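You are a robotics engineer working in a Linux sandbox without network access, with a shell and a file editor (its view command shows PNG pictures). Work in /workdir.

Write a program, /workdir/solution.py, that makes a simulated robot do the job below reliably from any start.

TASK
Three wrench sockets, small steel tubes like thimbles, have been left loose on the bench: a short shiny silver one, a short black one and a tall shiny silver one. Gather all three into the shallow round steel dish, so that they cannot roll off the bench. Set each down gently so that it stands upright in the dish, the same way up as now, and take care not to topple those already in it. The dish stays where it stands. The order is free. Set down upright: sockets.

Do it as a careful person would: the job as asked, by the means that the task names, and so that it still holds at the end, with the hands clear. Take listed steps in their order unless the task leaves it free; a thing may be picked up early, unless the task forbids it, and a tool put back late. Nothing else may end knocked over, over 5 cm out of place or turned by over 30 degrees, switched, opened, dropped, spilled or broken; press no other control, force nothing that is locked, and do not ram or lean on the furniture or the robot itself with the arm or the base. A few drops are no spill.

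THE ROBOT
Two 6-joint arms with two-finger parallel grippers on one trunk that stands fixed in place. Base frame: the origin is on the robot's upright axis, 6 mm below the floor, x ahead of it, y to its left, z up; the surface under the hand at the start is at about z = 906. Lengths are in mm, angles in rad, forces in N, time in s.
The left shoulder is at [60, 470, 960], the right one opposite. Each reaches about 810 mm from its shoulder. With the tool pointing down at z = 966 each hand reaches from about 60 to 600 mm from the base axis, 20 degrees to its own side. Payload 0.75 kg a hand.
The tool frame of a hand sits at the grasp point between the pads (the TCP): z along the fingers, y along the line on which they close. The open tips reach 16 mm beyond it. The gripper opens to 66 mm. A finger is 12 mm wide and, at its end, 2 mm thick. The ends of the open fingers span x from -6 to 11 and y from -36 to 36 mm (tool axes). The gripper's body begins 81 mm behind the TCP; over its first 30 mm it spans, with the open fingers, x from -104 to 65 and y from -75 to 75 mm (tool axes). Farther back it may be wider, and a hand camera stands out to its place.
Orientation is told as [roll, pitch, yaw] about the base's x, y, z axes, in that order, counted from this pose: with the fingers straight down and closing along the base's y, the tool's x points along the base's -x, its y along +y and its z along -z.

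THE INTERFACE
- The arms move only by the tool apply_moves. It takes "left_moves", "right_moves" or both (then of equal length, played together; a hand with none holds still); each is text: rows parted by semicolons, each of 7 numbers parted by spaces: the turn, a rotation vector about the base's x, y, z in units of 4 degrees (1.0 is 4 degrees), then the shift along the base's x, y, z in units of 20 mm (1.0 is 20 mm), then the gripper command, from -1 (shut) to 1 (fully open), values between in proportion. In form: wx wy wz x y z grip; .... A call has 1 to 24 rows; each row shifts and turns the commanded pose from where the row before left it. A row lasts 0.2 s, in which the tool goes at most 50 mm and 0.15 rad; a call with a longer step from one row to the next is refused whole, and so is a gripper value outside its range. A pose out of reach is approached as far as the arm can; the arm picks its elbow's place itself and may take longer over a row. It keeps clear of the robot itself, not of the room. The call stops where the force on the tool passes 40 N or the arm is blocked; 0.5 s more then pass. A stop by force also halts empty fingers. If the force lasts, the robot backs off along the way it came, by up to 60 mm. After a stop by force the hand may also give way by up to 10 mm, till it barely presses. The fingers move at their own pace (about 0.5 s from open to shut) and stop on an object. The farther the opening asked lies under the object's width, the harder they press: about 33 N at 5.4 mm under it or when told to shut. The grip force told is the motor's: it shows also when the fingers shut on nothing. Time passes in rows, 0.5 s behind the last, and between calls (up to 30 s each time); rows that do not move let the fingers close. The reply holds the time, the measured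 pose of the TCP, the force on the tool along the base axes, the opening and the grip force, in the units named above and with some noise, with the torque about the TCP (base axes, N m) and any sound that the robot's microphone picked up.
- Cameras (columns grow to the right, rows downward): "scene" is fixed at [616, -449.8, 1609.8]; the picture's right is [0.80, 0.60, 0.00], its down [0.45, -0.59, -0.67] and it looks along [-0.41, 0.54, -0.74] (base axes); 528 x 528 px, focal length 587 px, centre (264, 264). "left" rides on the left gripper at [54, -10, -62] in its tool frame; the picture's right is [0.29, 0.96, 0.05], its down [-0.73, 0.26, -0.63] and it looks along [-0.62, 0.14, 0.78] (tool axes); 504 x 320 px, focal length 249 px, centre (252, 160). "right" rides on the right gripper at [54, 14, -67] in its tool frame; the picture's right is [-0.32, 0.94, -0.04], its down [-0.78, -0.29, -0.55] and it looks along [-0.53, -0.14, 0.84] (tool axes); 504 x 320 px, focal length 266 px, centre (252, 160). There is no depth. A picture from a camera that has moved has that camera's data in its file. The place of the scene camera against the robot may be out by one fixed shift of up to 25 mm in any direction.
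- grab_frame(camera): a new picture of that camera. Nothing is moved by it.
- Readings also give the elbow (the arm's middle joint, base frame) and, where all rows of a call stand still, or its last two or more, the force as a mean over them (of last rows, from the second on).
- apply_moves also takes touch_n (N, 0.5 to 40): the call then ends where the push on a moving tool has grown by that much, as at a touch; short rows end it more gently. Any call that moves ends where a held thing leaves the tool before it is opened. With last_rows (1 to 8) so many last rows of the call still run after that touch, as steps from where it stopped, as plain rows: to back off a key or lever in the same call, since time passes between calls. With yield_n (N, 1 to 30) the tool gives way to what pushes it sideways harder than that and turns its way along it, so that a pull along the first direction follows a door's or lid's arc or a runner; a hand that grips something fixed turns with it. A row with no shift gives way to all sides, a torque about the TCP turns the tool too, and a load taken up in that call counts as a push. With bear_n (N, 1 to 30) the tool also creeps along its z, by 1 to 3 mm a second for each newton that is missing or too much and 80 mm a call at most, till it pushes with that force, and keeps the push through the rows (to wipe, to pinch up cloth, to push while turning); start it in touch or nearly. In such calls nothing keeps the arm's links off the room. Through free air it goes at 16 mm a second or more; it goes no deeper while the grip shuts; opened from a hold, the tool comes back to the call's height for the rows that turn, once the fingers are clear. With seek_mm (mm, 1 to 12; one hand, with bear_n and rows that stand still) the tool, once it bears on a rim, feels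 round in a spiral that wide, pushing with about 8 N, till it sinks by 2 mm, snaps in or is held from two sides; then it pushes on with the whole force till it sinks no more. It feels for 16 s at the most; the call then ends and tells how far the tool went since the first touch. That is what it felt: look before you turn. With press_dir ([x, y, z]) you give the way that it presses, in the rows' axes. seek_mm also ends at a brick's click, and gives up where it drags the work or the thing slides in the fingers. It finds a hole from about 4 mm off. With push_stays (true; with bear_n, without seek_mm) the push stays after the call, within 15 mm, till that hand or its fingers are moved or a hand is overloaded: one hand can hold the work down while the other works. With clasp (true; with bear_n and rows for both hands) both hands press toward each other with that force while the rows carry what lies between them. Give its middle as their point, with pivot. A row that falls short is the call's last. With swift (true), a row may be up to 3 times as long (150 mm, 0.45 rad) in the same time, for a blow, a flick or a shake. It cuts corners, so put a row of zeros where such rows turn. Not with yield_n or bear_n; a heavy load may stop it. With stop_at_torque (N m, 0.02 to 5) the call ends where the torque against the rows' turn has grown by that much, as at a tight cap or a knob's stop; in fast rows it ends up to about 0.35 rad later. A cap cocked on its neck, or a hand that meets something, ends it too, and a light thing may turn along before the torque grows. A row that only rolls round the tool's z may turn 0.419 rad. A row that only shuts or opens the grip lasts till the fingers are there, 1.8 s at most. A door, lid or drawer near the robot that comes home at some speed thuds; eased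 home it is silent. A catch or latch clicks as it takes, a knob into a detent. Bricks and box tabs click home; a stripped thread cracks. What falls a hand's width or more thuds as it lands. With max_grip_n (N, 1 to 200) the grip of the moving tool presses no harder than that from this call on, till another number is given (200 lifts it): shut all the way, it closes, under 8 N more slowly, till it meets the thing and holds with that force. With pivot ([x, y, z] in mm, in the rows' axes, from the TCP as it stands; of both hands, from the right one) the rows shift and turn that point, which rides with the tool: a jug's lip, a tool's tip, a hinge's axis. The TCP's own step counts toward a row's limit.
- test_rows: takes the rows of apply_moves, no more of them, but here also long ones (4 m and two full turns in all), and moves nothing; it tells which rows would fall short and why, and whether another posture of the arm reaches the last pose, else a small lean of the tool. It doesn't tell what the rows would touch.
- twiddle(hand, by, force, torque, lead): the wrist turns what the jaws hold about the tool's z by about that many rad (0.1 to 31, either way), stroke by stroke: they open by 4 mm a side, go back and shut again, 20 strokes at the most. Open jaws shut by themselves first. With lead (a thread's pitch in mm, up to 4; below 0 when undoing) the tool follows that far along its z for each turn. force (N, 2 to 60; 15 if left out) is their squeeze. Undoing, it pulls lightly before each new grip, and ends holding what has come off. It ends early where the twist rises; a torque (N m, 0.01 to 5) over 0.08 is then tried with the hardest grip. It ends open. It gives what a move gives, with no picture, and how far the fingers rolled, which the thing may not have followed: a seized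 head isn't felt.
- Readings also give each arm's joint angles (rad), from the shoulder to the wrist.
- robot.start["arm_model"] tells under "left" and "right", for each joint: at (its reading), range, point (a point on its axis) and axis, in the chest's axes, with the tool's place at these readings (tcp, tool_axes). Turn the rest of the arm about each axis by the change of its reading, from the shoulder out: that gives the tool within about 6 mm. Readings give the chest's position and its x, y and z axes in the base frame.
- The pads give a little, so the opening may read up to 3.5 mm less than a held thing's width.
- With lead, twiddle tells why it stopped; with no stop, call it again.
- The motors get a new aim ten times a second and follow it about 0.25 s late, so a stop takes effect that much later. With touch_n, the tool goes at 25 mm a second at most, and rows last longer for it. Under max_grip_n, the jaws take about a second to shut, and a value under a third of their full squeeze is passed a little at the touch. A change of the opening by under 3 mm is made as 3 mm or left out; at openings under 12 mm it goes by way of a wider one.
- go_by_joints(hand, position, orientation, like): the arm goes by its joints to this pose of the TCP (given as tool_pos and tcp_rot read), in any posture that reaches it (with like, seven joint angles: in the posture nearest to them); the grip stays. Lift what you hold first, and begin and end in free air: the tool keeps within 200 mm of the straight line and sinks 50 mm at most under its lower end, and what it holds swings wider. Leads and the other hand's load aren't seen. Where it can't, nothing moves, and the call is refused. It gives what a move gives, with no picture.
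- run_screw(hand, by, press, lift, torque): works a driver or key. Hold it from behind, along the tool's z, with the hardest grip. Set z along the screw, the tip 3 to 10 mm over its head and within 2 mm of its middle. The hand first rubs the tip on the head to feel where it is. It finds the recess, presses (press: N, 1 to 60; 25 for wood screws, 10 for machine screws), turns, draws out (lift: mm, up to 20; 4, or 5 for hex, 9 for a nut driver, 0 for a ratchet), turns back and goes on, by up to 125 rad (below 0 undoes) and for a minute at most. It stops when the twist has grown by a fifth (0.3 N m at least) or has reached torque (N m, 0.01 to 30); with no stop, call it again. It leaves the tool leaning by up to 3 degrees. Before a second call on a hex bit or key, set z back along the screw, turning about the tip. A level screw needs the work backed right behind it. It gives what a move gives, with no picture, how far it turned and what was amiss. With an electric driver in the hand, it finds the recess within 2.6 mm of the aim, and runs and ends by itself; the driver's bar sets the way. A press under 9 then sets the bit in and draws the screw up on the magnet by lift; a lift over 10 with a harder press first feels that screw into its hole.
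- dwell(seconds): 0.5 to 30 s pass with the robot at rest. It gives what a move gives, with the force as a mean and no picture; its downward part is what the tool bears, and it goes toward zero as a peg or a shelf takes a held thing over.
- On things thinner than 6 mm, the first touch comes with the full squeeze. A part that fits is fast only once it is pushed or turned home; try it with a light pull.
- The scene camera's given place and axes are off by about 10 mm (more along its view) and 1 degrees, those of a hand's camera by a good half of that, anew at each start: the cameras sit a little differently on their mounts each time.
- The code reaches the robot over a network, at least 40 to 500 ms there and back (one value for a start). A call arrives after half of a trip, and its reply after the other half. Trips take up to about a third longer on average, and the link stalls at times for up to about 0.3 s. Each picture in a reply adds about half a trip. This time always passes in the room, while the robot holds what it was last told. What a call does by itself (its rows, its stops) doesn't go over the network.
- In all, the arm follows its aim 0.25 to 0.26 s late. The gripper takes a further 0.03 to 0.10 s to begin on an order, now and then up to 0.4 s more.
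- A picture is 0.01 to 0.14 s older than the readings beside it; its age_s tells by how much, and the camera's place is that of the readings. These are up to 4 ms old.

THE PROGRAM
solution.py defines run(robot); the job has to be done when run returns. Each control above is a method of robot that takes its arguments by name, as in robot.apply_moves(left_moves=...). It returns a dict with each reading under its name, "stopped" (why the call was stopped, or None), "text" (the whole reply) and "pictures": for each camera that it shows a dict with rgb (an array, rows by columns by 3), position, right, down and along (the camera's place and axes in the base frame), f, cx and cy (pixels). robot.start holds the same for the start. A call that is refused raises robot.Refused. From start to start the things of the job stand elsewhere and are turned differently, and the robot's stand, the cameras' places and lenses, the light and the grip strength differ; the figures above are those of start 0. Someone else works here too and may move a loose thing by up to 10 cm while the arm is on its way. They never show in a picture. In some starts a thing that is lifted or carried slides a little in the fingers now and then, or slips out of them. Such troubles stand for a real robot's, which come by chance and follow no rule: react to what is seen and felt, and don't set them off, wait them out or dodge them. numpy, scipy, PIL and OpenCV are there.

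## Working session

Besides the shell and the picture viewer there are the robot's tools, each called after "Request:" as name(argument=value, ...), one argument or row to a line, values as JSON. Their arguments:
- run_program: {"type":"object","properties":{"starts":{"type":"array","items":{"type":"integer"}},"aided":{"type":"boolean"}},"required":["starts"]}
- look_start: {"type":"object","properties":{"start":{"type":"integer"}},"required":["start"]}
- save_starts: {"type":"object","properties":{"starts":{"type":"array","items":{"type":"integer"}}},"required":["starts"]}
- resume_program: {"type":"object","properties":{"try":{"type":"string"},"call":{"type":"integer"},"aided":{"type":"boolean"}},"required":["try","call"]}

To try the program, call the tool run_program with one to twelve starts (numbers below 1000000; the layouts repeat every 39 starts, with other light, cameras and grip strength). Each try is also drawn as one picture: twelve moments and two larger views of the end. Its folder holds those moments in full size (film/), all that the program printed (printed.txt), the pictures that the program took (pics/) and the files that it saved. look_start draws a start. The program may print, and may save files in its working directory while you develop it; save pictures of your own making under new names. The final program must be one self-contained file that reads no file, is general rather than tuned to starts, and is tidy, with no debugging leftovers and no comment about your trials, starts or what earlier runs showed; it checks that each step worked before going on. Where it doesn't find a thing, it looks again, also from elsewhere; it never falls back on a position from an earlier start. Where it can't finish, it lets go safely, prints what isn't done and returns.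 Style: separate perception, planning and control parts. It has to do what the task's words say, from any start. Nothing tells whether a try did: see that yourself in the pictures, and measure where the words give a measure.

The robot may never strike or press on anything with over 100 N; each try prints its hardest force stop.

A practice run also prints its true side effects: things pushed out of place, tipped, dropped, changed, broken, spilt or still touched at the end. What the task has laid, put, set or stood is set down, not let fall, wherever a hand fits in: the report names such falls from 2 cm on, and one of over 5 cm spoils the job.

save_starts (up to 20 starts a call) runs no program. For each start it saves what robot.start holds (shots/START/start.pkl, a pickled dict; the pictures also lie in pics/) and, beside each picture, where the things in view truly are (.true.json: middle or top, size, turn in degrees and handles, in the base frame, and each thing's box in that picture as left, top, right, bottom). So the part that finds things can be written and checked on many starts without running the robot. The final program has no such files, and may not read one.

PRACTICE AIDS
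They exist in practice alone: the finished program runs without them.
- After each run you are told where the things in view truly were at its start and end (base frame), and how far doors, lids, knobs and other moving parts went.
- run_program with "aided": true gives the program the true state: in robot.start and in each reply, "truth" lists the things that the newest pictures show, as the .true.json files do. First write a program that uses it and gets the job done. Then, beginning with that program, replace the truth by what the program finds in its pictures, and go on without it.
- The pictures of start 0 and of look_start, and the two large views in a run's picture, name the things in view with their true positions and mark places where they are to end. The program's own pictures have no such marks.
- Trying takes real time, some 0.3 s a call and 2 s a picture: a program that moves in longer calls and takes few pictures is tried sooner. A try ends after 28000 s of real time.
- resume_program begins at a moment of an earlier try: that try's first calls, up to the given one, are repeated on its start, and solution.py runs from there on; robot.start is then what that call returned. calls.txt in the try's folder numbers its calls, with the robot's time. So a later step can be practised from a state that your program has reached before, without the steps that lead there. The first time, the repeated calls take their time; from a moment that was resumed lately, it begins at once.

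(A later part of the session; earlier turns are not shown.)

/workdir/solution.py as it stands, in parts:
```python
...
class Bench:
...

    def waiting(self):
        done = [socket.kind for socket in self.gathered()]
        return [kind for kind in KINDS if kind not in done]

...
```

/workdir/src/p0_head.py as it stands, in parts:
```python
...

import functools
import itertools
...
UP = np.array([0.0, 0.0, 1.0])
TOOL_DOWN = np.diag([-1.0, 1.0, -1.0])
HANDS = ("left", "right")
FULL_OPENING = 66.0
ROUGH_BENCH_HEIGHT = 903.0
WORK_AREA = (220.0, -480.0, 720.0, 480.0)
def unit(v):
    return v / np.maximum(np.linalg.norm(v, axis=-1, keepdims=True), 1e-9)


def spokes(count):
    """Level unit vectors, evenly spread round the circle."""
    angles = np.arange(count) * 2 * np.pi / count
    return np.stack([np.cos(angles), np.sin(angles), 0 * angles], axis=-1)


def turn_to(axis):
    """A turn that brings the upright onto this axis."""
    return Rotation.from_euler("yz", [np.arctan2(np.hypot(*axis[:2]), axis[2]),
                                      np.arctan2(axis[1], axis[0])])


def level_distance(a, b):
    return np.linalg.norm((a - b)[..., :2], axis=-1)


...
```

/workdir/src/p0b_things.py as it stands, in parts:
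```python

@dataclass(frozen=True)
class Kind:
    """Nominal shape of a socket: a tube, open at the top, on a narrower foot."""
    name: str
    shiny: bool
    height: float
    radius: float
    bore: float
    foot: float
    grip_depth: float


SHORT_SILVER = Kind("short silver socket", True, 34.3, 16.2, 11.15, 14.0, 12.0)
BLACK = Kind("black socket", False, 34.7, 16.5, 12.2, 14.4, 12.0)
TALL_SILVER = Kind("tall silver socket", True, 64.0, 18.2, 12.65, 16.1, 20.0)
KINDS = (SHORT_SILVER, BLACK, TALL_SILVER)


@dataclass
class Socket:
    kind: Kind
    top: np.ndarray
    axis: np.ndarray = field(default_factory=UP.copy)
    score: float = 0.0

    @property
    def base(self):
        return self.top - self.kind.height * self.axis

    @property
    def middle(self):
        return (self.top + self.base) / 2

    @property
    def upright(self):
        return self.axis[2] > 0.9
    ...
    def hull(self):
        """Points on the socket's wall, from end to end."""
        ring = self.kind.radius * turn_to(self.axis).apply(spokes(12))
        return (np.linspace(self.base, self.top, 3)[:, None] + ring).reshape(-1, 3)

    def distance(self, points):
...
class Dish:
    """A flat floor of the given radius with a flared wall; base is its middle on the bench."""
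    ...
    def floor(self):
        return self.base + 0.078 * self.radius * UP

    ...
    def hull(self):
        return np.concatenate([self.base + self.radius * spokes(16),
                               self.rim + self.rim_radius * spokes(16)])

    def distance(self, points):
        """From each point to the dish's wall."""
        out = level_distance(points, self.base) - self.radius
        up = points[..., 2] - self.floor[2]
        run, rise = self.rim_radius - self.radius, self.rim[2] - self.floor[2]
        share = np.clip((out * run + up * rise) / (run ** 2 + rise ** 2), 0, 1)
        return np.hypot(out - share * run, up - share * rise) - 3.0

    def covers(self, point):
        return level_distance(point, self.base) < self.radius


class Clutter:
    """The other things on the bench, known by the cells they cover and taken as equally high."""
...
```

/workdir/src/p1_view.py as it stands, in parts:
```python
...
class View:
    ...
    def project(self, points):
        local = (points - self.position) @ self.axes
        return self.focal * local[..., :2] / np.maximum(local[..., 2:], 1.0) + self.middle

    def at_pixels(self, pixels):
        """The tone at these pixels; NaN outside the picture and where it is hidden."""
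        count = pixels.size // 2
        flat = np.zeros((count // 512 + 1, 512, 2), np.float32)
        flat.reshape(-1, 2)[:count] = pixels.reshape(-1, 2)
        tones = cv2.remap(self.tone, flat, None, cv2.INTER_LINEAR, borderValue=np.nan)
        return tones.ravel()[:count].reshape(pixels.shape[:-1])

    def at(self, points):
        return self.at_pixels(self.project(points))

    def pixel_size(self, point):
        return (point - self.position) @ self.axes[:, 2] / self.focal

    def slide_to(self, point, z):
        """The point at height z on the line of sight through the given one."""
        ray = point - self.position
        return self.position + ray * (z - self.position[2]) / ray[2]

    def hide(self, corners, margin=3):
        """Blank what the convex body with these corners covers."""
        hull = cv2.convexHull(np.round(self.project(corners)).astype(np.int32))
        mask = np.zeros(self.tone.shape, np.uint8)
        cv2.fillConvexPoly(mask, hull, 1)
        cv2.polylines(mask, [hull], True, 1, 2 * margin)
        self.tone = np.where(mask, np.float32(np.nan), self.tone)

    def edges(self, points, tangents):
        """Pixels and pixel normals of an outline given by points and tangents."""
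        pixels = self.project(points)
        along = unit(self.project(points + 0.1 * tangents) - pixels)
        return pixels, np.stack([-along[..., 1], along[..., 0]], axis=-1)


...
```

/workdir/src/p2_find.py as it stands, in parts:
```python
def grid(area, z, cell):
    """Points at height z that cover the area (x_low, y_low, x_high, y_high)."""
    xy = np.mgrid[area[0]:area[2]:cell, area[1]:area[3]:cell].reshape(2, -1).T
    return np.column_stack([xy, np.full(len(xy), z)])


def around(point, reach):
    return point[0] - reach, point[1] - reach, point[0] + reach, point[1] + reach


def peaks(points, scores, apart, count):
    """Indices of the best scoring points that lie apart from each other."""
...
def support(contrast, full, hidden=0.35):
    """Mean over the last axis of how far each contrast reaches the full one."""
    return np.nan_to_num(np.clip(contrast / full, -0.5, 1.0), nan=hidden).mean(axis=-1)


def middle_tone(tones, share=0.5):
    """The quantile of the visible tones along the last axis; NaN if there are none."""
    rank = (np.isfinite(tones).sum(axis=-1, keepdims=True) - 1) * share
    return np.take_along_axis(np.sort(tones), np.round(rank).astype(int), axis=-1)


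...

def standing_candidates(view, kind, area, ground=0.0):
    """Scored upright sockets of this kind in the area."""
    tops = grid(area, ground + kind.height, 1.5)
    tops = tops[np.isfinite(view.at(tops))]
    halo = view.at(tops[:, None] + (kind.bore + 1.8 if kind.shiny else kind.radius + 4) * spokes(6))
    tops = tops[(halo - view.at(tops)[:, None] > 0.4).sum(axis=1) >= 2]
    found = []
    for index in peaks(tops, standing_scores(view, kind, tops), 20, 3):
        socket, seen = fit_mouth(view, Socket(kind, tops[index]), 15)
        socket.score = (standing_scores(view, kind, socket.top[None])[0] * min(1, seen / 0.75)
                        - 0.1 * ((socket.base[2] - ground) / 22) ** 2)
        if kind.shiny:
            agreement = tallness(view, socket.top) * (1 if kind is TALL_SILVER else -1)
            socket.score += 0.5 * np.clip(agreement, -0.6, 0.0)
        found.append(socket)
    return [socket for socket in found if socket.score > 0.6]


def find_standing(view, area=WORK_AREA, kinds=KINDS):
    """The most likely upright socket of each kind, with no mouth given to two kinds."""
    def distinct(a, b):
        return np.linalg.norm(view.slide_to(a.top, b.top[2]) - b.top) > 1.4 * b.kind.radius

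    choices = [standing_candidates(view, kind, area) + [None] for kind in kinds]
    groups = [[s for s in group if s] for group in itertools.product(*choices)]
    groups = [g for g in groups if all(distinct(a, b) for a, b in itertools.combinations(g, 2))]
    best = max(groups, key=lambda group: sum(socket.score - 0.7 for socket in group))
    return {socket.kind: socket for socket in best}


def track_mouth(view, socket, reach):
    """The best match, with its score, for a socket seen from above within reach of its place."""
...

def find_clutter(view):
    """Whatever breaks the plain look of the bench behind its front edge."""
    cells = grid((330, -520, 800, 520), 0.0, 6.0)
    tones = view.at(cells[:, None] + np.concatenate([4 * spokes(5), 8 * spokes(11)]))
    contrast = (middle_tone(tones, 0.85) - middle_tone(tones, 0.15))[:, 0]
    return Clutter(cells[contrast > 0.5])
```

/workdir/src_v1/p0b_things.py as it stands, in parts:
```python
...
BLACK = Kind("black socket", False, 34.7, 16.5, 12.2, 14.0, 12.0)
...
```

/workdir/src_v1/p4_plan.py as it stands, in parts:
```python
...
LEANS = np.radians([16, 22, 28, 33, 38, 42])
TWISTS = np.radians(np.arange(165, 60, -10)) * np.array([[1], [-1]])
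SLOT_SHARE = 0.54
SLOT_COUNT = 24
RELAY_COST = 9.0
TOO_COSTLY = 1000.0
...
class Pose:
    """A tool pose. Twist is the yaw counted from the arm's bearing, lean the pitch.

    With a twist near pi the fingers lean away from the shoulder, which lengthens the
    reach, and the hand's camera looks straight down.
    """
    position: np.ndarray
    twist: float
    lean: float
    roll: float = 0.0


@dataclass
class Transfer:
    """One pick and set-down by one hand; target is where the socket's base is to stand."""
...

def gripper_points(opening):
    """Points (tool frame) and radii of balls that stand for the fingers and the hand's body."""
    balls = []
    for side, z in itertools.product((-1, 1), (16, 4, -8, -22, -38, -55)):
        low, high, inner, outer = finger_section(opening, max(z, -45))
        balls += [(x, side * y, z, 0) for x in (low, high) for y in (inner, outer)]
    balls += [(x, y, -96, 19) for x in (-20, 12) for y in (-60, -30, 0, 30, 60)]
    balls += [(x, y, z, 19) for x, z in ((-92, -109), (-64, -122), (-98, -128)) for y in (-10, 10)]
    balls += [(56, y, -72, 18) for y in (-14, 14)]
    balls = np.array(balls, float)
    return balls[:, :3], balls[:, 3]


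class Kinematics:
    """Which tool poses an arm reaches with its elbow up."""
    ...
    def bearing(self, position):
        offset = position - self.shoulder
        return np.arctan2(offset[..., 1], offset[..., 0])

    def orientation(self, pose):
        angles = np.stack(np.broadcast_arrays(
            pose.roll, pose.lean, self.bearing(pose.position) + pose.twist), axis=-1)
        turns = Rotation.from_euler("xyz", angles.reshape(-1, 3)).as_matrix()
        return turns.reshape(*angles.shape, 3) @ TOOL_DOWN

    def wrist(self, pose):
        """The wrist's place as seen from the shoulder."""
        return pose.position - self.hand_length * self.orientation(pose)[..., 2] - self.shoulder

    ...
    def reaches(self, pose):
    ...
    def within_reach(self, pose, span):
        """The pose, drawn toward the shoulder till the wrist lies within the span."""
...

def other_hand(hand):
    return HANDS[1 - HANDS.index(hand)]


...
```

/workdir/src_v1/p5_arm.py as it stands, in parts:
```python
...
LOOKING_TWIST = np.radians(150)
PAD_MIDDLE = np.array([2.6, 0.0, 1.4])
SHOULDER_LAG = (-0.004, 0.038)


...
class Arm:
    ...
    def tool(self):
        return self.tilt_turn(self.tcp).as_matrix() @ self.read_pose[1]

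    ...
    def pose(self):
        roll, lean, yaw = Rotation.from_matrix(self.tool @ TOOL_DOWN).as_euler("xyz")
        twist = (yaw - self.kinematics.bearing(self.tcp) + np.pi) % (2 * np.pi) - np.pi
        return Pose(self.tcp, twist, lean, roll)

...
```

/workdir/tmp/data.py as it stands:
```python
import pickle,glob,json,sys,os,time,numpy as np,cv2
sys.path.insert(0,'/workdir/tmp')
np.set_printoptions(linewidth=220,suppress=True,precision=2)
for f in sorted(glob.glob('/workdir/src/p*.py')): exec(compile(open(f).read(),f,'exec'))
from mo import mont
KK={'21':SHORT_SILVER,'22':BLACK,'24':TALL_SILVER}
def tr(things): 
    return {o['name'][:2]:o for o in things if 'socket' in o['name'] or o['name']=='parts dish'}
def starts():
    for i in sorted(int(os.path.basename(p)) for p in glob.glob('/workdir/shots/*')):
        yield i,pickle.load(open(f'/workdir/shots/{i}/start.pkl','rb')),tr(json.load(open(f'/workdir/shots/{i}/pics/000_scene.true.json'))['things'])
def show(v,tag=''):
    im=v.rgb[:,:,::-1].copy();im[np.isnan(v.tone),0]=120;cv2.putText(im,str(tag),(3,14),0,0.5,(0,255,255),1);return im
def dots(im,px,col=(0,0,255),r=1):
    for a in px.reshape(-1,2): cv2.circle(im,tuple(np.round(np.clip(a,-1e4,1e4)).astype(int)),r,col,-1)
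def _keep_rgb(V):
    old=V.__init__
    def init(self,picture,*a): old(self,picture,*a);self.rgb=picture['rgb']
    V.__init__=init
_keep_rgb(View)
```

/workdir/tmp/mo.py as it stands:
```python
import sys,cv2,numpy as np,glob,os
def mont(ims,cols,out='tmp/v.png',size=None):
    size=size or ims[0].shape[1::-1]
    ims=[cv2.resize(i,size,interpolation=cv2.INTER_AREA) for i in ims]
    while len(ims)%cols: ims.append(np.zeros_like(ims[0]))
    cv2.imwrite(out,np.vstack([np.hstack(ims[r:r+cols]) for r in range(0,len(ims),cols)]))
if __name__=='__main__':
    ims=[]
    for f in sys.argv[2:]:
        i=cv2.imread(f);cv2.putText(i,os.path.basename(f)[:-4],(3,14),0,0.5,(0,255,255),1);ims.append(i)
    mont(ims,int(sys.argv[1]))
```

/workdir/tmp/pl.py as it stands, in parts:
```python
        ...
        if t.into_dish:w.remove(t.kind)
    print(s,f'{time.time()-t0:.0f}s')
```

View /workdir/tmp/v.png

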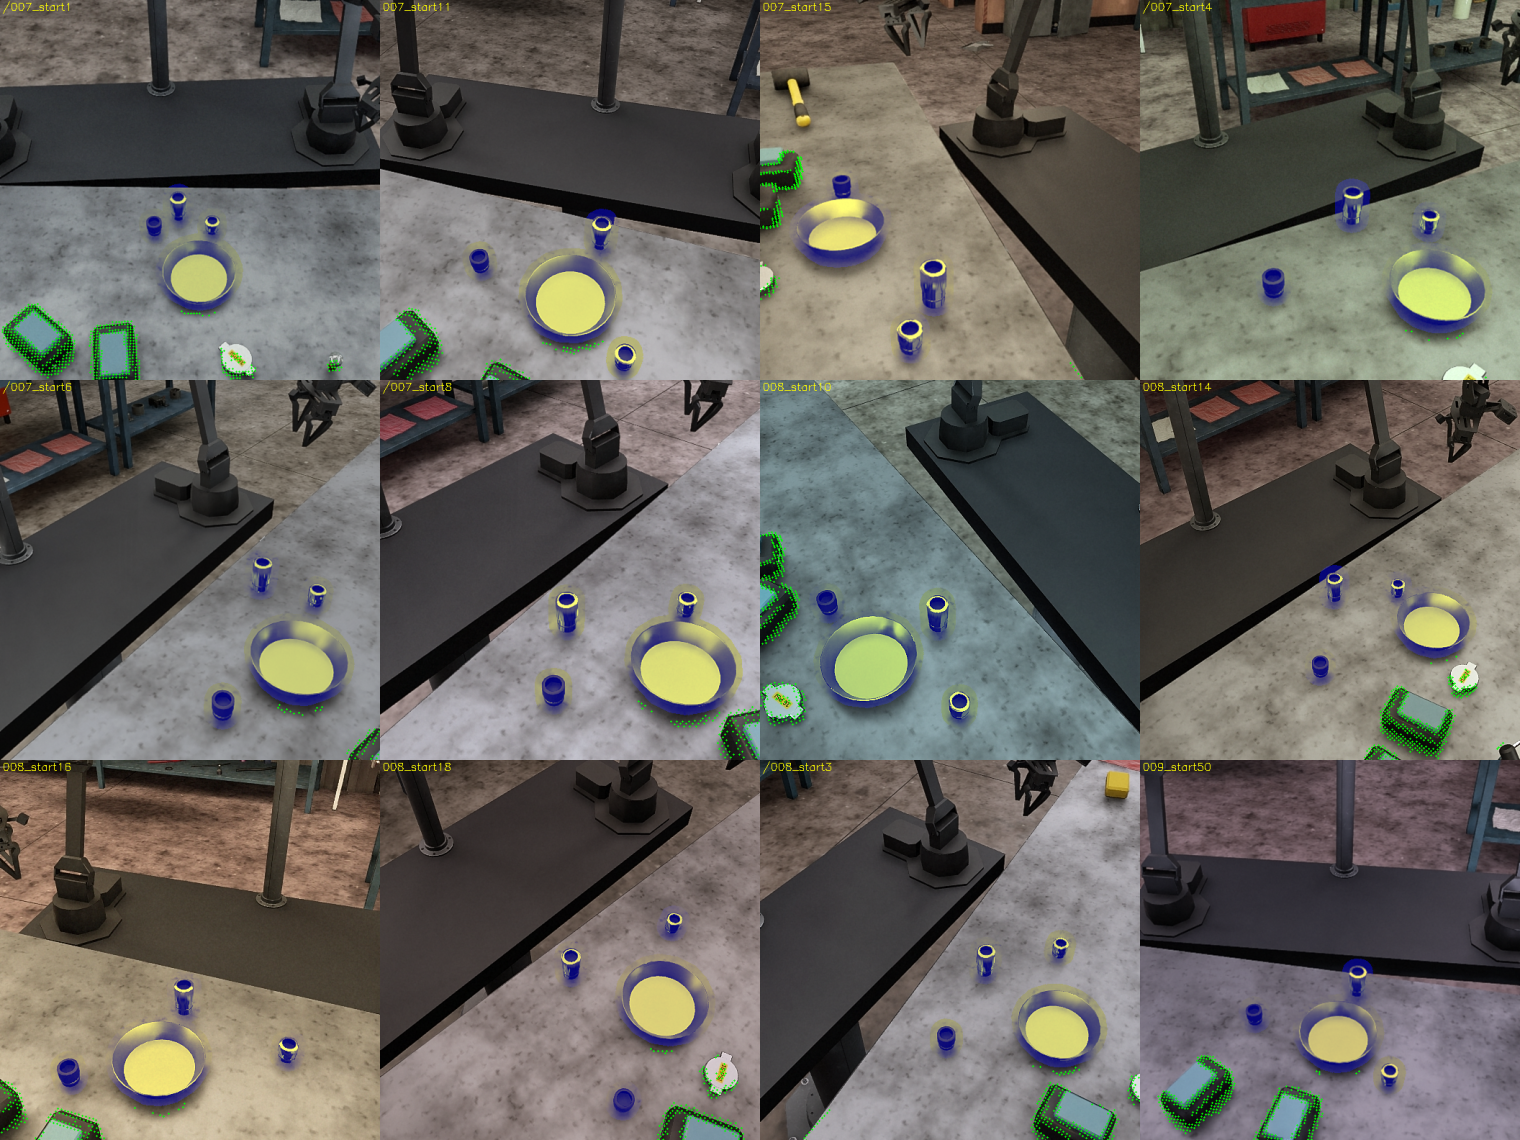

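```bash
cd /workdir && python3 - <<'EOF'
p='/workdir/src/p2_find.py';s=open(p).read()
s=s.replace('''def find_clutter(view):
    """Whatever breaks the plain look of the bench behind its front edge."""
    cells = grid((330, -520, 800, 520), 0.0, 6.0)
''','''def find_clutter(view, dish, sockets):
    """Whatever else breaks the plain look of the bench behind its front edge."""
    view = view.without([dish, *sockets], margin=10)
    cells = grid((330, -520, 800, 520), 0.0, 6.0)
    cells = cells[level_distance(cells, dish.base) > dish.rim_radius + 30]
''')
open(p,'w').write(s)

p='/workdir/src/p1_view.py';s=open(p).read()
s=s.replace('''    def edges(self''','''    def without(self, things, margin=3):
        view = copy.copy(self)
        for thing in things:
            view.hide(thing.hull(), margin)
        return view

    def edges(self''')
s=s.replace('def hide(self, corners, margin=3)','def hide(self, corners, margin)')
open(p,'w').write(s)
p='/workdir/src/p0_head.py';s=open(p).read()
s=s.replace('import functools','import copy\nimport functools')
s=s.replace('''ROUGH_BENCH_HEIGHT =''','''PAD_MIDDLE = np.array([2.6, 0.0, 1.4])
PAD_END = np.array([3.0, 0.0, 6.0])
ROUGH_BENCH_HEIGHT =''')
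open(p,'w').write(s)
p='/workdir/src/p0b_things.py';s=open(p).read()
s=s.replace('''    @property
    def base(self):
        return self.top - self''','''    @classmethod
    def standing(cls, kind, base):
        return cls(kind, base + kind.height * UP)

    @classmethod
    def centred(cls, kind, middle, axis, score=0.0):
        return cls(kind, middle + kind.height / 2 * axis, axis, score)

    @property
    def base(self):
        return self.top - self''')
open(p,'w').write(s)
EOF
cat > src/p2b_toppled.py <<'EOF'


def silhouette(view, kind, middles, axes):
    """Pixels and outward normals of the outline that a socket has in each of these poses.

    The outline is an arc at either end and the two stepped flanks. Complex numbers hold
    places in the plane of the axis (real part) and the camera.
    """
    sight = view.position - middles
    side = unit(np.cross(axes, sight))
    frames = np.stack(np.broadcast_arrays(axes, np.cross(side, axes), side), axis=1)
    eyes = (frames[:, :2] @ sight[..., None])[..., 0] @ [1, 1j]
    corners = np.array([share * kind.height + way * radius for way in (1j, -1j) for share, radius
                        in ((0.5, kind.radius), (-0.04, kind.radius), (-0.5, kind.foot))])
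    bearings = np.angle(1 - corners / eyes[:, None])
    ends = np.repeat(corners[np.stack([bearings.argmin(1), bearings.argmax(1)], 1)], 8, axis=1)
    arc = np.tile(np.linspace(-1.1, 1.1, 8), 2)
    caps = np.stack([ends.real, ends.imag * np.cos(arc), ends.imag * np.sin(arc)], axis=-1)
    flanks = np.array([(share * kind.height, 0, way * (kind.radius if share > 0 else kind.foot))
                       for share in (0.42, 0.29, 0.16, 0.03, -0.16, -0.25, -0.34, -0.43)
                       for way in (1, -1)])
    tangents = np.array([(0, -np.sin(a), np.cos(a)) for a in arc] + [(1, 0, 0)] * 16)
    points = middles[:, None] + np.concatenate([caps @ frames, flanks @ frames], axis=1)
    pixels, normals = view.edges(points, tangents @ frames)
    normals *= np.sign(((pixels - view.project(middles)[:, None]) * normals).sum(2, keepdims=True))
    end_on = eyes.imag < 0.35 * abs(eyes.real)
    pixels[end_on, 16:], normals[end_on, 16:] = pixels[end_on, :16], normals[end_on, :16]
    return pixels, normals


def toppled_scores(view, kind, middles, axes, grain):
    """How much the picture looks like a socket in each pose, to within about grain mm."""
    pixels, normals = silhouette(view, kind, middles, axes)
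    step = normals * np.maximum(grain / view.pixel_size(middles), 1.0)[:, None, None]
    deep, inner, outer, far = (view.at_pixels(pixels + n * step) for n in (-2.2, -1, 1.2, 3.2))
    centres = view.project(middles)[:, None]
    body = np.hstack([view.at_pixels(centres + share * (pixels - centres)) for share in (0.3, 0.8)])
    if kind.shiny:
        edge = np.maximum(abs(inner - outer), 0.5 * abs(deep - outer)) - abs(outer - far)
        shade = np.maximum(middle_tone(body, 0.08), middle_tone(far) - 0.9)
        finish = (middle_tone(body, 0.92) - shade) / 0.7
    else:
        edge = outer - np.maximum(inner, deep) - 0.5 * abs(outer - far)
        finish = (middle_tone(far) - middle_tone(body, 0.8)) / 0.4
    return support(np.tanh(edge / 0.35), 1.0, 0.3) * support(finish, 1.0, 0.0).clip(0)


def resting_axes(headings):
    """Axes of lying sockets; they slope a little, as the foot is the narrower end."""
    return unit(np.stack([np.cos(headings), np.sin(headings), 0.09 + 0 * headings], axis=-1))


def fit_toppled(view, socket):
    """The best match, with its score, close to this pose of a lying or upturned socket."""
    kind, middle = socket.kind, socket.middle
    heading = np.arctan2(socket.axis[1], socket.axis[0])
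    ways = np.array([[1, 0, 0], [0, 1, 0], 3 * unit(middle - view.position)])
    trials = np.array(list(itertools.product((0, -1, 1), repeat=4)))
    for step in (2, 2, 1.5, 1.5, 1, 1, 0.6, 0.6, 0.3, 0.3):
        middles = middle + step * trials[:, :3] @ ways
        headings = heading + step * trials[:, 3] * 2 / kind.height
        axes = resting_axes(headings) if socket.lying else np.tile(-UP, (len(trials), 1))
        scores = toppled_scores(view, kind, middles, axes, max(0.7 * step, 0.55))
        best = scores.argmax()
        middle, heading = middles[best], headings[best]
    return Socket.centred(kind, middle, axes[best], scores[best])


def find_toppled(view, kind, area, ground=0.0):
    """Scored sockets of this kind that lie or stand on their mouth in the area, best first."""
    middles = grid(area, ground + kind.radius, 3.0)
    tones = view.at(middles[:, None] + np.concatenate([r * spokes(7) for r in (4, 13, 28)]))
    middles = middles[((middle_tone(tones, 0.9) - middle_tone(tones, 0.1))[:, 0] > 0.4)
                      & np.isfinite(view.at(middles))]
    if not len(middles):
        return []
    axes = resting_axes(np.radians(np.arange(0, 360, 15)))
    scores = np.array([toppled_scores(view, kind, middles, axis, 1.8) for axis in axes])
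    guesses = [(middles[i], axes[scores[:, i].argmax() - turn])
               for i in peaks(middles, scores.max(axis=0), 5, 5) for turn in (0, 6, 12, 18)]
    middles = middles + (kind.height / 2 - kind.radius) * UP
    guesses += [(middles[i], -UP)
                for i in peaks(middles, toppled_scores(view, kind, middles, -UP, 2.5), 10, 3)]
    found = [fit_toppled(view, Socket.centred(kind, *guess)) for guess in guesses]
    return sorted((s for s in found if s.score > 0.5), key=lambda socket: -socket.score)


def track(view, socket, reach):
    """The socket as it is seen within reach of its place and turned as before, else None."""
    if socket.upright:
        seen = track_mouth(view, socket, reach)
        return seen if seen.score > 0.7 else None
    found = find_toppled(view, socket.kind, around(socket.middle, reach), socket.hull()[:, 2].min())
    found = [s for s in [*found, fit_toppled(view, socket)]
             if s.axis @ socket.axis > 0.9 and s.score > 0.45]
    return max(found, key=lambda s: s.score, default=None)
EOF
cat > src/p3_bench.py <<'EOF'


class Bench:
    """What is known of the things on the bench. A socket that is lost or held is absent."""

    def __init__(self):
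        self.dish = None
        self.clutter = None
        self.sockets = {}
        self.last_seen = {}

    def ground(self, point):
        return self.dish.floor[2] if self.dish.covers(point) else 0.0

    def others(self, kind):
        return [socket for socket in self.sockets.values() if socket.kind is not kind]

    def toppled(self):
        return [socket for socket in self.sockets.values() if not socket.upright]

    def gathered(self):
        return [s for s in self.sockets.values() if s.upright and self.dish.covers(s.base)]

    def waiting(self):
        done = [socket.kind for socket in self.gathered()]
        return [kind for kind in KINDS if kind not in done]

    def lose(self, socket):
        self.sockets.pop(socket.kind, None)
        self.last_seen[socket.kind] = socket.middle

    def set_dish(self, dish):
        """Take a better measure of the dish; what stands in it goes along."""
        for socket in self.gathered():
            self.sockets[socket.kind] = replace(socket, top=socket.top + dish.base - self.dish.base)
        self.dish = dish

    def grounded(self, view, socket):
        """The socket, put on the ground along the line of sight."""
        rise = socket.kind.radius - 1 if socket.lying else socket.kind.height / 2
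        point = socket.top if socket.upright else socket.middle
        z = self.ground(point) + rise + point[2] - socket.middle[2]
        return replace(socket, top=socket.top + view.slide_to(point, z) - point)

    def note(self, view, but=None):
        """Follow the sockets that stand on the open bench; tells whether one has been moved."""
        view = view.without(self.gathered() + self.toppled(), margin=6)
        loose = [kind for kind in self.waiting()
                 if kind in self.sockets and self.sockets[kind].upright]
        moved = False
        for kind, seen in find_standing(view, loose).items():
            seen = self.grounded(view, seen)
            taken = any(level_distance(seen.top, other.top) < 28 for other in self.others(kind))
            away = level_distance(seen.top, self.sockets[kind].top)
            if kind is not but and 28 < away < 140 and not taken and not self.dish.covers(seen.top):
                self.sockets[kind], moved = seen, True
        return moved

    def guesses(self, view, kind):
        """Places where a view suggests that a lost socket may be, the likeliest first."""
        view = view.without(self.others(kind), margin=6)
        near = self.last_seen.get(kind, self.dish.base)
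        found = [*find_standing(view, [kind]).values(), *find_toppled(view, kind, around(near, 260))]
        places = np.reshape([self.grounded(view, socket).middle for socket in found], (-1, 3))
        scores = np.array([socket.score for socket in found]) - level_distance(places, near) / 1500
        return [places[index] for index in peaks(places, scores, 40, 2) if scores[index] > 0.45]

    def identify(self, view, kind, near):
        """The socket in whatever pose a view from above shows it near this place, else None."""
        view, ground = view.without(self.others(kind)), self.ground(near)
        standing = track(view, Socket.standing(kind, np.array([*near[:2], ground])), 35)
        found = [standing] if standing else find_toppled(view, kind, around(near, 50), ground)
        return self.grounded(view, found[0]) if found else None
EOF
python3 - <<'EOF'
p='/workdir/src/p2_find.py';s=open(p).read()
s=s.replace('def find_standing(view, area=WORK_AREA, kinds=KINDS):','def find_standing(view, kinds=KINDS):')
s=s.replace('standing_candidates(view, kind, area) +','standing_candidates(view, kind) +')
s=s.replace('''def standing_candidates(view, kind, area, ground=0.0):
    """Scored upright sockets of this kind in the area."""
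    tops = grid(area, ground + kind.height, 1.5)''','''def standing_candidates(view, kind):
    """Scored upright sockets of this kind."""
    tops = grid(WORK_AREA, kind.height, 1.5)''')
s=s.replace('((socket.base[2] - ground) / 22)','(socket.base[2] / 22)')
open(p,'w').write(s)

p='/workdir/src/p4_plan.py';s=open(p).read()
s=s.replace('''RELAY_COST = 9.0''','''STEEPEST_LEAN = np.radians(42)
TRANSFER_COST = 9.0''').replace('RELAY_COST','TRANSFER_COST')
a=s.index('@dataclass\nclass Transfer');b=s.index('def gripper_points')
s=s[:a]+'''@dataclass
class Transfer:
    """One hand takes a socket in the pick pose and leaves it as the result in the place pose."""
    hand: str
    pick: Pose
    place: Pose
    result: Socket


def approach_opening(kind):
    return min(2 * kind.radius + 26, FULL_OPENING)


def release_opening(kind):
    return 2 * kind.radius + 11


def pick_opening(socket, dish):
    return (release_opening if dish.covers(socket.middle) else approach_opening)(socket.kind)


'''+s[b:]
s=s.replace('''    def wrist(self, pose):''','''    def pose(self, position, tool):
        turn = tool @ TOOL_DOWN
        twist = np.arctan2(turn[..., 1, 0], turn[..., 0, 0]) - self.bearing(position)
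        return Pose(position, (twist + np.pi) % (2 * np.pi) - np.pi,
                    -np.arcsin(np.clip(turn[..., 2, 0], -1, 1)),
                    np.arctan2(turn[..., 2, 1], turn[..., 2, 2]))

    def wrist(self, pose):''')
s=s.replace('''    roll: float = 0.0
''','''    roll: float = 0.0

    def __getitem__(self, index):
        return Pose(self.position[index], self.twist[index], self.lean[index], self.roll[index])
''')
a=s.index('def other_hand')
s=s[:a].rstrip('\n')+'''

    def way(self, start, goal, shares):
        """The poses at these shares of the straight way, bent in where it would leave the reach."""
        straight = Pose(start.position + shares[:, None] * (goal.position - start.position),
                        start.twist + shares * (goal.twist - start.twist),
                        start.lean + shares * (goal.lean - start.lean),
                        start.roll + shares * (goal.roll - start.roll))
        lengths = [np.linalg.norm(self.wrist(pose)) + 0.01 for pose in (start, goal)]
        return self.within_reach(straight, max(self.easy_span + 10, *lengths))


def other_hand(hand):
    return HANDS[1 - HANDS.index(hand)]


def crowding(clearance, wanted=12.0):
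    """The cost of passing a thing with this clearance."""
    return np.maximum(wanted - clearance, 0) ** 2 / 10 + 40.0 * (clearance < 0)


def spot_costs(spots, socket, bench, others):
    """For leaving a socket a while: prefers room, the way to the dish and the bench's middle."""
    things = [bench.dish, bench.clutter, *others]
    room = np.min([thing.distance(spots + 30 * UP) for thing in things], axis=0)
    way = level_distance(spots, socket.middle) + level_distance(spots, bench.dish.base)
    return (crowding(room - socket.kind.radius, 30) / 4 + way / 200
            + np.maximum(400 - spots[:, 0], 0) / 30
            + TOO_COSTLY * (bench.dish.covers(spots) | (room < socket.kind.radius + 6)))


class Grips:
    """The costs of an array of tool poses from which a socket is to be lifted so high."""

    def __init__(self, arm, poses, unease, opening, lift, dish):
        tools = arm.orientation(poses)
        lifted = replace(poses, position=poses.position + lift * UP)
        stretch = np.maximum(np.linalg.norm(arm.wrist(lifted), axis=-1) - arm.easy_span, 0)
        self.poses, self.dish, self.known = poses, dish, {}
        self.usable = arm.reaches(poses) & arm.reaches(lifted) & (unease < TOO_COSTLY)
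        points, self.radii = gripper_points(opening)
        tcps = np.broadcast_to(poses.position, tools.shape[:-1])[self.usable]
        self.points = tcps[:, None] + points @ np.swapaxes(tools[self.usable], 1, 2)
        body_heights = np.where(self.radii > 0, self.points[..., 2], np.inf)
        self.own_cost = (TOO_COSTLY * ~self.usable + unease + (stretch / 10) ** 2
                         + crowding(self.least(body_heights), 20) + crowding(self.clearance(dish)))

    def least(self, distances):
        gaps = np.full(self.usable.shape, np.inf)
        gaps[self.usable] = (distances - self.radii).min(axis=-1)
        return gaps

    def clearance(self, thing):
        return self.least(thing.distance(self.points))

    def cost(self, sockets, index=slice(None)):
        """The costs with these other sockets about."""
        total = self.own_cost[index]
        for socket in sockets:
            key = (socket.kind, *socket.top)
            if key not in self.known:
                wanted = 12 if self.dish.covers(socket.middle) else 18
                self.known[key] = crowding(self.clearance(socket), wanted)
            total = total + self.known[key][index]
        return total


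class Gathering:
    """Chooses the order of the upright sockets, their places in the dish, hands and grips.

    A socket that no hand can bring all the way is first stood where both hands reach.
    Cost arrays are indexed by place, lean, side of the twist and twist.
    """

    def __init__(self, arms, bench):
        self.arms, self.bench, self.dish, self.sockets = arms, bench, bench.dish, bench.sockets
        spots = grid((340, -160, 541, 161), 0.0, 20.0)
        self.spots = spots[np.all([level_distance(spots, arm.shoulder) < 690
                                   for arm in arms.values()], axis=0)]
        self.slots = self.dish.floor + SLOT_SHARE * self.dish.radius * spokes(SLOT_COUNT)
        self.grips = functools.cache(self.make_grips)
        self.relay = functools.cache(self.plan_relay)

    def make_grips(self, hand, kind, where):
        socket = self.sockets[kind]
        bases, opening, lift = {"pick": (socket.base[None], approach_opening(kind), 25),
                                "spots": (self.spots, approach_opening(kind), 50),
                                "slots": (self.slots, release_opening(kind), 48)}[where]
        tcps = Socket.standing(kind, bases[:, None, None, None]).grip_point
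        poses = Pose(tcps, TWISTS, LEANS[:, None, None])
        unease = (((np.degrees(poses.lean) - 26) / 10) ** 2
                  + ((np.degrees(abs(poses.twist)) - 155) / 50) ** 2)
        return Grips(self.arms[hand], poses, unease, opening, lift, self.dish)

    def transfer(self, hand, kind, pick, place, base):
        """Cost and transfer of the cheapest grip that serves both a pick and a set-down."""
        total = pick.min(axis=-1) + place.min(axis=-1)
        lean, side = np.unravel_index(total.argmin(), total.shape)
        result = Socket.standing(kind, base)
        poses = [Pose(socket.grip_point, TWISTS[side, costs[lean, side].argmin()], LEANS[lean])
                 for socket, costs in ((self.sockets[kind], pick), (result, place))]
        return total[lean, side], Transfer(hand, *poses, result)

    def plan_relay(self, kind, taker, bystanders):
        """Costs of handing a socket over, by spot and the taker's grip, and the giver's costs."""
        giver = other_hand(taker)
        others = [self.sockets[other] for other in bystanders]
        pick = self.grips(giver, kind, "pick").cost(others, 0)
        give = self.grips(giver, kind, "spots").cost(others)
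        take = self.grips(taker, kind, "spots").cost(others)
        giving = ((pick.min(axis=-1) + give.min(axis=-1)).min(axis=(1, 2)) + TRANSFER_COST
                  + spot_costs(self.spots, self.sockets[kind], self.bench, others))
        return giving[:, None, None] + take.min(axis=-1), pick, give

    def delivery(self, kind, slot, bystanders, in_dish):
        """Cost and first transfer of the cheapest way to get a socket to a slot."""
        others = [self.sockets[other] for other in bystanders] + in_dish
        options = []
        for hand in HANDS:
            pick = self.grips(hand, kind, "pick").cost(others, 0)
            place = self.grips(hand, kind, "slots").cost(others, slot)
            options.append(self.transfer(hand, kind, pick, place, self.slots[slot]))
            if place.min() < min(options[-1][0] - TRANSFER_COST, TOO_COSTLY):
                costs, pick, give = self.relay(kind, hand, bystanders)
                costs = (costs + place.min(axis=-1)).min(axis=(1, 2))
                spot = costs.argmin()
                first = self.transfer(other_hand(hand), kind, pick, give[spot], self.spots[spot])
                options.append((costs[spot], first[1]))
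        cost, transfer = min(options, key=lambda option: option[0])
        gaps = [other.distance(self.slots[slot] + 20 * UP) - kind.radius for other in in_dish]
        return cost + sum(2 * crowding(gap, 17) for gap in gaps), transfer

    @staticmethod
    def arrangements(count):
        """Sets of slots for this many sockets, each about a third of a turn from the next."""
        third = SLOT_COUNT // 3
        steps = [third] if count != 2 else [third - 1, third, third + 1]
        return {tuple((first + way * step * n) % SLOT_COUNT for n in range(count))
                for first in range(SLOT_COUNT) for way in (1, -1) for step in steps}

    def next_transfer(self, kinds):
        """The transfer with which the best way to bring in these kinds begins, else None."""
        best = (np.inf, None)
        staying = [socket for kind, socket in self.sockets.items() if kind not in kinds]
        for order in itertools.permutations(kinds):
            for slots in self.arrangements(len(order)):
                in_dish, steps = list(staying), []
                for n, (kind, slot) in enumerate(zip(order, slots)):
                    steps.append(self.delivery(kind, slot, frozenset(order[n + 1:]), in_dish))
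                    in_dish.append(Socket.standing(kind, self.slots[slot]))
                cost = sum(step[0] for step in steps)
                if cost < best[0] and steps[0][0] < TOO_COSTLY:
                    best = (cost, steps[0][1])
        return best[1]


class Righting:
    """Chooses how to get a socket from any pose to stand upright on a free spot of the bench.

    The hand turns it by a quarter at most, leaning one way to pick and the other way to set
    down. Where that won't do, the socket is first laid where it can be taken from its mouth's
    side. Cost arrays are indexed by the fingers' angle to the socket's axis and the spin about it.
    """
    TURNS = Rotation.from_euler("yz", np.mgrid[-140:141:10, 0:360:10].reshape(2, -1).T, True)

    def __init__(self, arms, bench, socket):
        self.arms, self.bench, self.socket = arms, bench, socket
        self.others = bench.others(socket.kind)
        kind, spots = socket.kind, grid((360, -260, 541, 261), 0.0, 20.0)
        room = np.min([thing.distance(spots + 30 * UP)
                       for thing in [bench.dish, bench.clutter, *self.others]], axis=0)
        costs = spot_costs(spots, socket, bench, self.others) + crowding(room, 80) / 15
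        chosen = peaks(spots, -costs, 55, 8)
        self.stands = [(costs[n], Socket.standing(kind, spots[n])) for n in chosen]
        self.beds = [(costs[n], Socket.centred(kind, spots[n] + kind.radius * UP, axis))
                     for n in chosen for axis in spokes(12)]

    def grips(self, hand, socket, picking):
        """All grips on a socket, and their costs. It may be set down a little askew."""
        arm, dish = self.arms[hand], self.bench.dish
        axis = unit(socket.axis * [1, 1, 0]) if socket.lying else socket.axis
        tools = (turn_to(axis) * self.TURNS).as_matrix().reshape(-1, 36, 3, 3) @ TOOL_DOWN
        poses = arm.pose(socket.grip_point - tools @ PAD_END, tools)
        lean, roll = np.degrees(poses.lean), np.degrees(poses.roll)
        barred = (lean > 51) | (lean < -51) | (abs(roll) > 31) | (tools[..., 2, 2] > -0.6)
        unease = (roll / 8) ** 2 + (lean / 30) ** 2
        if picking:
            barred |= (lean < -1) | (poses.lean > STEEPEST_LEAN)
            unease += (np.minimum(lean - 25, 0) / 10) ** 2
        poses.lean = np.clip(poses.lean, -STEEPEST_LEAN, STEEPEST_LEAN)
        opening = pick_opening(socket, dish) if picking else release_opening(socket.kind)
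        lift = 45 if dish.covers(socket.middle) else 30
        grips = Grips(arm, poses, unease + TOO_COSTLY * barred, opening, lift, dish)
        tips = grips.least(grips.points[..., 2]) - self.bench.ground(socket.middle)
        return grips, (grips.cost(self.others) + np.minimum(tips - 3, 0) ** 2 / 2
                       + crowding(grips.clearance(self.bench.clutter), 16))

    def transfers(self, hand, goals):
        """Cost and transfer of the cheapest way to each goal, with the cost of going on."""
        picks, pick = self.grips(hand, self.socket, True)
        for onward, goal in goals:
            places, place = self.grips(hand, goal, False)
            swing = abs(picks.poses.twist[:, :, None] - places.poses.twist[:, None])
            total = pick[:, :, None] + place[:, None] + swing + 10 * (swing > 3.4)
            angle, first, second = np.unravel_index(total.argmin(), total.shape)
            yield total.min() + onward, Transfer(hand, picks.poses[angle, first],
                                                 places.poses[angle, second], goal)

    def standing_costs(self, hand):
        """What it costs this hand to stand the socket up from each of the beds."""
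        place = np.min([cost + self.grips(hand, stand, False)[1].min(axis=1)
                        for cost, stand in self.stands], axis=0)
        return [(self.grips(hand, bed, True)[1].min(axis=1) + place).min() for _, bed in self.beds]

    def next_transfer(self):
        """Cost of the cheapest way, and the transfer that it begins with."""
        onward = np.min([self.standing_costs(hand) for hand in HANDS], axis=0) + TRANSFER_COST
        goals = self.stands + [(cost + more, bed) for (cost, bed), more in zip(self.beds, onward)
                               if more < TOO_COSTLY]
        return min((option for hand in HANDS for option in self.transfers(hand, goals)),
                   key=lambda option: option[0])


def in_the_way(arm, transfer, bench):
    """The other sockets that the hand would touch in a transfer's pick pose."""
    kind = transfer.result.kind
    points, radii = gripper_points(pick_opening(bench.sockets[kind], bench.dish))
    points = transfer.pick.position + points @ arm.orientation(transfer.pick).T
    return [other for other in bench.others(kind) if (other.distance(points) - radii).min() < 1]


def next_transfer(arms, bench):
    """Stand up what has toppled, clearing its neighbours away if need be; else gather."""
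    def cheapest(sockets):
        options = [Righting(arms, bench, socket).next_transfer() for socket in sockets]
        return min([(TOO_COSTLY, None), *options], key=lambda option: option[0])[1]

    if transfer := cheapest(bench.toppled()):
        blocking = in_the_way(arms[transfer.hand], transfer, bench)
        return cheapest(socket for socket in blocking if socket.upright) or transfer
    kinds = [socket.kind for socket in bench.loose()]
    return Gathering(arms, bench).next_transfer(kinds) if kinds else None


def carry_height(arm, start, goal, load, opening, things):
    """The lowest TCP height at which hand and load (tool frame) pass over all things."""
    points, radii = gripper_points(opening)
    points, radii = np.concatenate([points, load]), np.concatenate([radii, np.zeros(len(load))])
    way = arm.way(start, goal, np.linspace(0, 1, 40))
    swept = (way.position * [1, 1, 0])[:, None] + points @ np.swapaxes(arm.orientation(way), 1, 2)
    height = 25 - swept[..., 2].min()
    while min((thing.distance(swept + height * UP) - radii).min() for thing in things) < 15:
        height += 3
    return height
'''
open(p,'w').write(s)

p='/workdir/src/p3_bench.py';s=open(p).read()
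s=s.replace('''    def waiting(self):''','''    def loose(self):
        return [s for s in self.sockets.values() if s.upright and not self.dish.covers(s.base)]

    def waiting(self):''')
s=s.replace('''        loose = [kind for kind in self.waiting()
                 if kind in self.sockets and self.sockets[kind].upright]
''','').replace('find_standing(view, loose)','find_standing(view, [s.kind for s in self.loose()])')
open(p,'w').write(s)
EOF
sed -i '/^PAD_MIDDLE/d' src/p5_arm.py
cat > tmp/pl2.py <<'EOF'
from data import *
rng=np.random.default_rng(int(sys.argv[1]));D=np.degrees
for i,st,T in starts():
    if i>=39:break
    arms={h:Kinematics(st,h) for h in HANDS};B=Bench();B.clutter=Clutter(np.array([[900.,0,0]]))
    B.dish=dish=Dish(np.array([*T['pa']['centre'][:2],0.]),T['pa']['size'][0]*.383)
    B.sockets=S={K:Socket(K,np.array([*T[k]['centre'][:2],K.height])) for k,K in KK.items()}
    K=KINDS[rng.integers(3)]
    indish=sys.argv[2]=='d'
    if indish:
        for n,o in enumerate(B.others(K)[:rng.integers(3)]): S[o.kind]=Socket.standing(o.kind,dish.floor+31*spokes(3)[n])
    for _ in range(9999):
        c=(dish.floor if indish else S[K].base)+np.r_[rng.normal(size=2)*(20 if indish else 50),K.radius]
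        s=Socket.centred(K,c,resting_axes(rng.uniform(0,7)))
        if c[0]>310 and (indish or not dish.covers(c)) and all(t.distance(s.hull()).min()>-(2 if t is dish else 0) for t in [dish,*B.others(K)]):break
    S[K]=s;out=f'{i:2d} {K.name[:2]} {c[:2].round()} h{D(np.arctan2(*s.axis[1::-1])):.0f}: ';t0=time.time()
    for n in range(5):
        if not B.toppled():break
        c=Righting(arms,B,S[K]).next_transfer()[0];t=next_transfer(arms,B)
        if c>=1000: out+='NONE';break
        f=lambda p:f'({D(p.twist):.0f} {D(p.lean):.0f} {D(p.roll):.0f})'
        out+=f"{c:.0f} {t.result.kind.name[:2]} {t.hand[0]}{f(t.pick)}>{f(t.place)} {'UP' if t.result.upright else 'ly'}{t.result.middle[:2].round()} | ".replace('-0)','0)').replace('.','')
        S[t.result.kind]=t.result
    print(out,f'{time.time()-t0:.0f}s')
EOF
cd tmp; python3 pl2.py 0 b;python3 pl2.py 1 d
```

```text
 0 ta [358.  60.] h15: 10 ta l(59 39 -13)>(59 -42 0) UP[400  80] |  7s
 1 bl [377. -19.] h-16: 32 bl r(-66 20 11)>(-108 20 0) ly[420 -60] | 6 bl r(-108 40 0)>(-93 -42 0) UP[ 440 -120] |  14s
 2 bl [ 356. -118.] h-14: 6 bl r(-63 40 0)>(-62 -42 0) UP[400 -40] |  7s
 3 sh [474. 312.] h170: 11 sh l(-177 39 -13)>(-140 -42 0) UP[420 260] |  7s
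 4 bl [ 458. -150.] h-100: 7 bl r(-138 40 0)>(-90 -42 0) UP[ 460 -140] |  7s
 5 sh [462. 285.] h40: 6 sh l(63 40 0)>(68 -42 0) UP[460 260] |  7s
 6 ta [345. 197.] h-84: 6 ta l(-38 40 0)>(-38 -42 0) UP[400 160] |  8s
 7 ta [314.  95.] h-165: 6 ta l(-107 40 0)>(-80 -42 0) UP[400  60] |  7s
 8 ta [392. 106.] h-131: 6 ta l(-81 40 0)>(-76 -42 0) UP[400 140] |  7s
 9 ta [424. 129.] h136: 19 ta l(-1 10 0)>(-20 10 0) ly[400 180] | 6 ta l(160 40 0)>(121 -42 0) UP[400 180] |  14s
10 ta [403. 155.] h-110: 6 ta l(-65 40 0)>(-58 -42 0) UP[400 160] |  7s
11 bl [564. -61.] h-44: 94 bl r(97 -0 -30)>(84 0 0) ly[ 480 -160] | 6 bl r(-95 40 0)>(-87 -42 0) UP[ 480 -160] |  14s
12 sh [474. 208.] h135: 13 sh l(175 39 13)>(78 -42 0) UP[540 220] |  7s
13 sh [417. 307.] h-41: 11 sh l(-7 39 13)>(-19 -42 0) UP[440 240] |  7s
14 ta [400.  27.] h120: 10 ta l(-180 39 13)>(-79 -42 0) UP[400  40] |  7s
15 sh [499. 234.] h18: 19 sh l(-134 20 0)>(-115 20 0) ly[440 200] | 6 sh l(64 40 0)>(66 -42 0) UP[440 200] |  14s
16 sh [455.  94.] h-160: 6 sh l(-115 40 0)>(-76 -42 0) UP[460  80] |  7s
17 bl [ 609. -156.] h39: 22 bl r(-171 40 0)>(-89 40 0) ly[ 440 -260] | 6 bl r(90 40 0)>(91 -42 0) UP[ 440 -260] |  14s
18 bl [ 626. -157.] h-160: 8 bl r(170 40 0)>(66 -42 0) UP[ 540 -140] |  7s
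19 ta [390. 182.] h166: 6 ta l(-151 40 0)>(-118 -42 0) UP[400 160] |  7s
 0 bl [496. -56.] h112: 80 sh r(138 40 0)>(141 40 0) UP[ 520 -220] | 16 bl l(163 40 0)>(72 -42 0) UP[480 100] |  17s
 1 bl [528. 112.] h8: 79 bl l(-135 30 0)>(-115 30 0) ly[440 200] | 5 bl l(64 40 0)>(66 -42 0) UP[440 200] |  14s
 2 bl [432. 144.] h25: 13 bl l(57 39 -13)>(47 -42 0) UP[480  20] |  7s
 3 bl [553.  95.] h104: 21 bl l(149 39 13)>(79 -42 0) UP[420  60] |  7s
 4 bl [505.  70.] h113: 103 ta l(168 20 0)>(167 20 0) UP[500 240] | 31 bl l(155 20 0)>(160 20 0) ly[400 180] | 6 bl l(160 40 0)>(121 -42 0) UP[400 180] |  25s
 5 bl [493.  76.] h26: 21 bl l(-108 20 11)>(-90 20 0) ly[500 220] | 6 bl l(88 40 0)>(60 -42 0) UP[500 220] |  14s
 6 ta [544.  40.] h170: 7 ta l(-148 40 0)>(-139 -42 0) UP[400 260] |  7s
 7 bl [489. 158.] h-95: 37 bl l(127 29 12)>(138 30 0) ly[460  20] | 7 bl r(-140 40 0)>(-41 -42 0) UP[460  20] |  14s
 8 sh [553.  46.] h-27: 31 sh l(-166 40 0)>(-114 40 0) ly[440 200] | 5 sh l(64 40 0)>(66 -42 0) UP[440 200] |  14s
 9 sh [515.  33.] h150: 12 sh l(-157 39 13)>(-111 -42 0) UP[420 180] |  7s
10 ta [564. 120.] h159: 13 ta l(-174 39 -13)>(-106 -42 0) UP[400 140] |  7s
11 bl [501.  75.] h42: 43 bl l(-92 9 20)>(-91 10 0) ly[500 220] | 6 bl l(88 40 0)>(70 -42 0) UP[500 220] |  14s
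12 bl [391. -35.] h-98: 21 bl r(-150 10 0)>(-158 10 0) ly[ 500 -120] | 7 bl r(-158 40 0)>(-92 -42 0) UP[ 500 -200] |  13s
13 sh [472. 100.] h103: 67 sh l(144 40 0)>(129 -42 0) UP[440 260] |  7s
14 sh [529. 148.] h-80: 18 sh l(134 20 0)>(122 20 0) ly[400 260] | 6 sh l(-57 40 0)>(-59 -42 0) UP[400 260] |  14s
15 ta [ 545. -123.] h-93: 23 ta r(-128 30 0)>(-125 30 0) ly[ 420 -200] | 5 ta r(-125 40 0)>(-117 -42 0) UP[ 420 -200] |  15s
16 bl [506. -47.] h-69: 23 bl r(-103 39 13)>(-95 -42 0) UP[ 420 -220] |  7s
17 bl [446. -37.] h126: 26 bl r(-99 20 11)>(-67 20 0) ly[ 420 -200] | 5 bl r(112 40 0)>(113 -42 0) UP[ 420 -200] |  14s
18 ta [504.  43.] h-49: 42 ta l(-174 28 23)>(-95 30 0) ly[500 260] | 6 ta l(83 40 0)>(81 -42 0) UP[520 200] |  15s
19 sh [528.  34.] h8: 117 ta l(150 30 0)>(150 30 0) UP[420 160] | 33 sh l(-121 39 13)>(-176 39 13) ly[420 -60] | 6 sh r(-108 40 0)>(-79 -42 0) UP[420 -60] |  24s
```

```bash
cd /workdir/tmp && cat > cov.py <<'EOF'
from data import *
st=next(starts())[1]
arms={h:Kinematics(st,h) for h in HANDS};B=Bench();B.clutter=Clutter(np.array([[900.,0,0]]));B.dish=Dish(np.array([900,0,0.]),57)
R=Righting(arms,B,Socket.standing(BLACK,np.array([400,0,0.])))
for x in range(480,661,30):
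    print(x,end=' ')
    for y in range(-240,241,40):
        c=[min(R.grips(h,Socket.centred(BLACK,np.array([x,y,16.]),a),True)[1].min() for h in HANDS) for a in spokes(18)[:9]]
        print(f'{sum(np.array(c)>25)}/{sum(np.array(c)>=1000)}',end=' ')
    print()
import inspect
a=arms['left']
for tw in (2.5,-2.5):
    pose=Pose(np.array([400,150,30.]),tw,.5,.2);tool=a.orientation(pose);f,cl=tool[:,2],tool[:,1];fo=unit(a.wrist(pose)*[1,1,0]);h=unit(np.cross(fo,f))
    print(tw,np.arctan2(np.cross(cl,h)@f,h@cl))
EOF
python3 cov.py
```

```text
480 0/0 0/0 0/0 1/0 0/0 0/0 0/0 0/0 0/0 0/0 0/0 0/0 0/0 
510 0/0 0/0 0/0 0/0 0/0 0/0 0/0 0/0 0/0 0/0 0/0 0/0 0/0 
540 0/0 0/0 0/0 1/0 3/0 2/0 1/0 4/0 3/0 1/0 0/0 0/0 0/0 
570 0/0 0/0 1/0 2/0 4/0 5/3 5/2 5/2 2/0 2/0 1/0 0/0 0/0 
600 0/0 1/0 1/0 3/0 5/2 7/5 9/7 7/5 4/2 3/0 1/0 1/0 0/0 
630 2/0 2/0 3/0 5/2 7/5 9/9 9/9 9/7 6/4 4/2 3/0 2/0 2/0 
660 3/0 4/0 5/3 9/7 9/9 9/9 9/9 9/9 9/8 6/5 5/3 4/0 3/0 
2.5 2.1977345708927785
-2.5 -2.438844082065554
```

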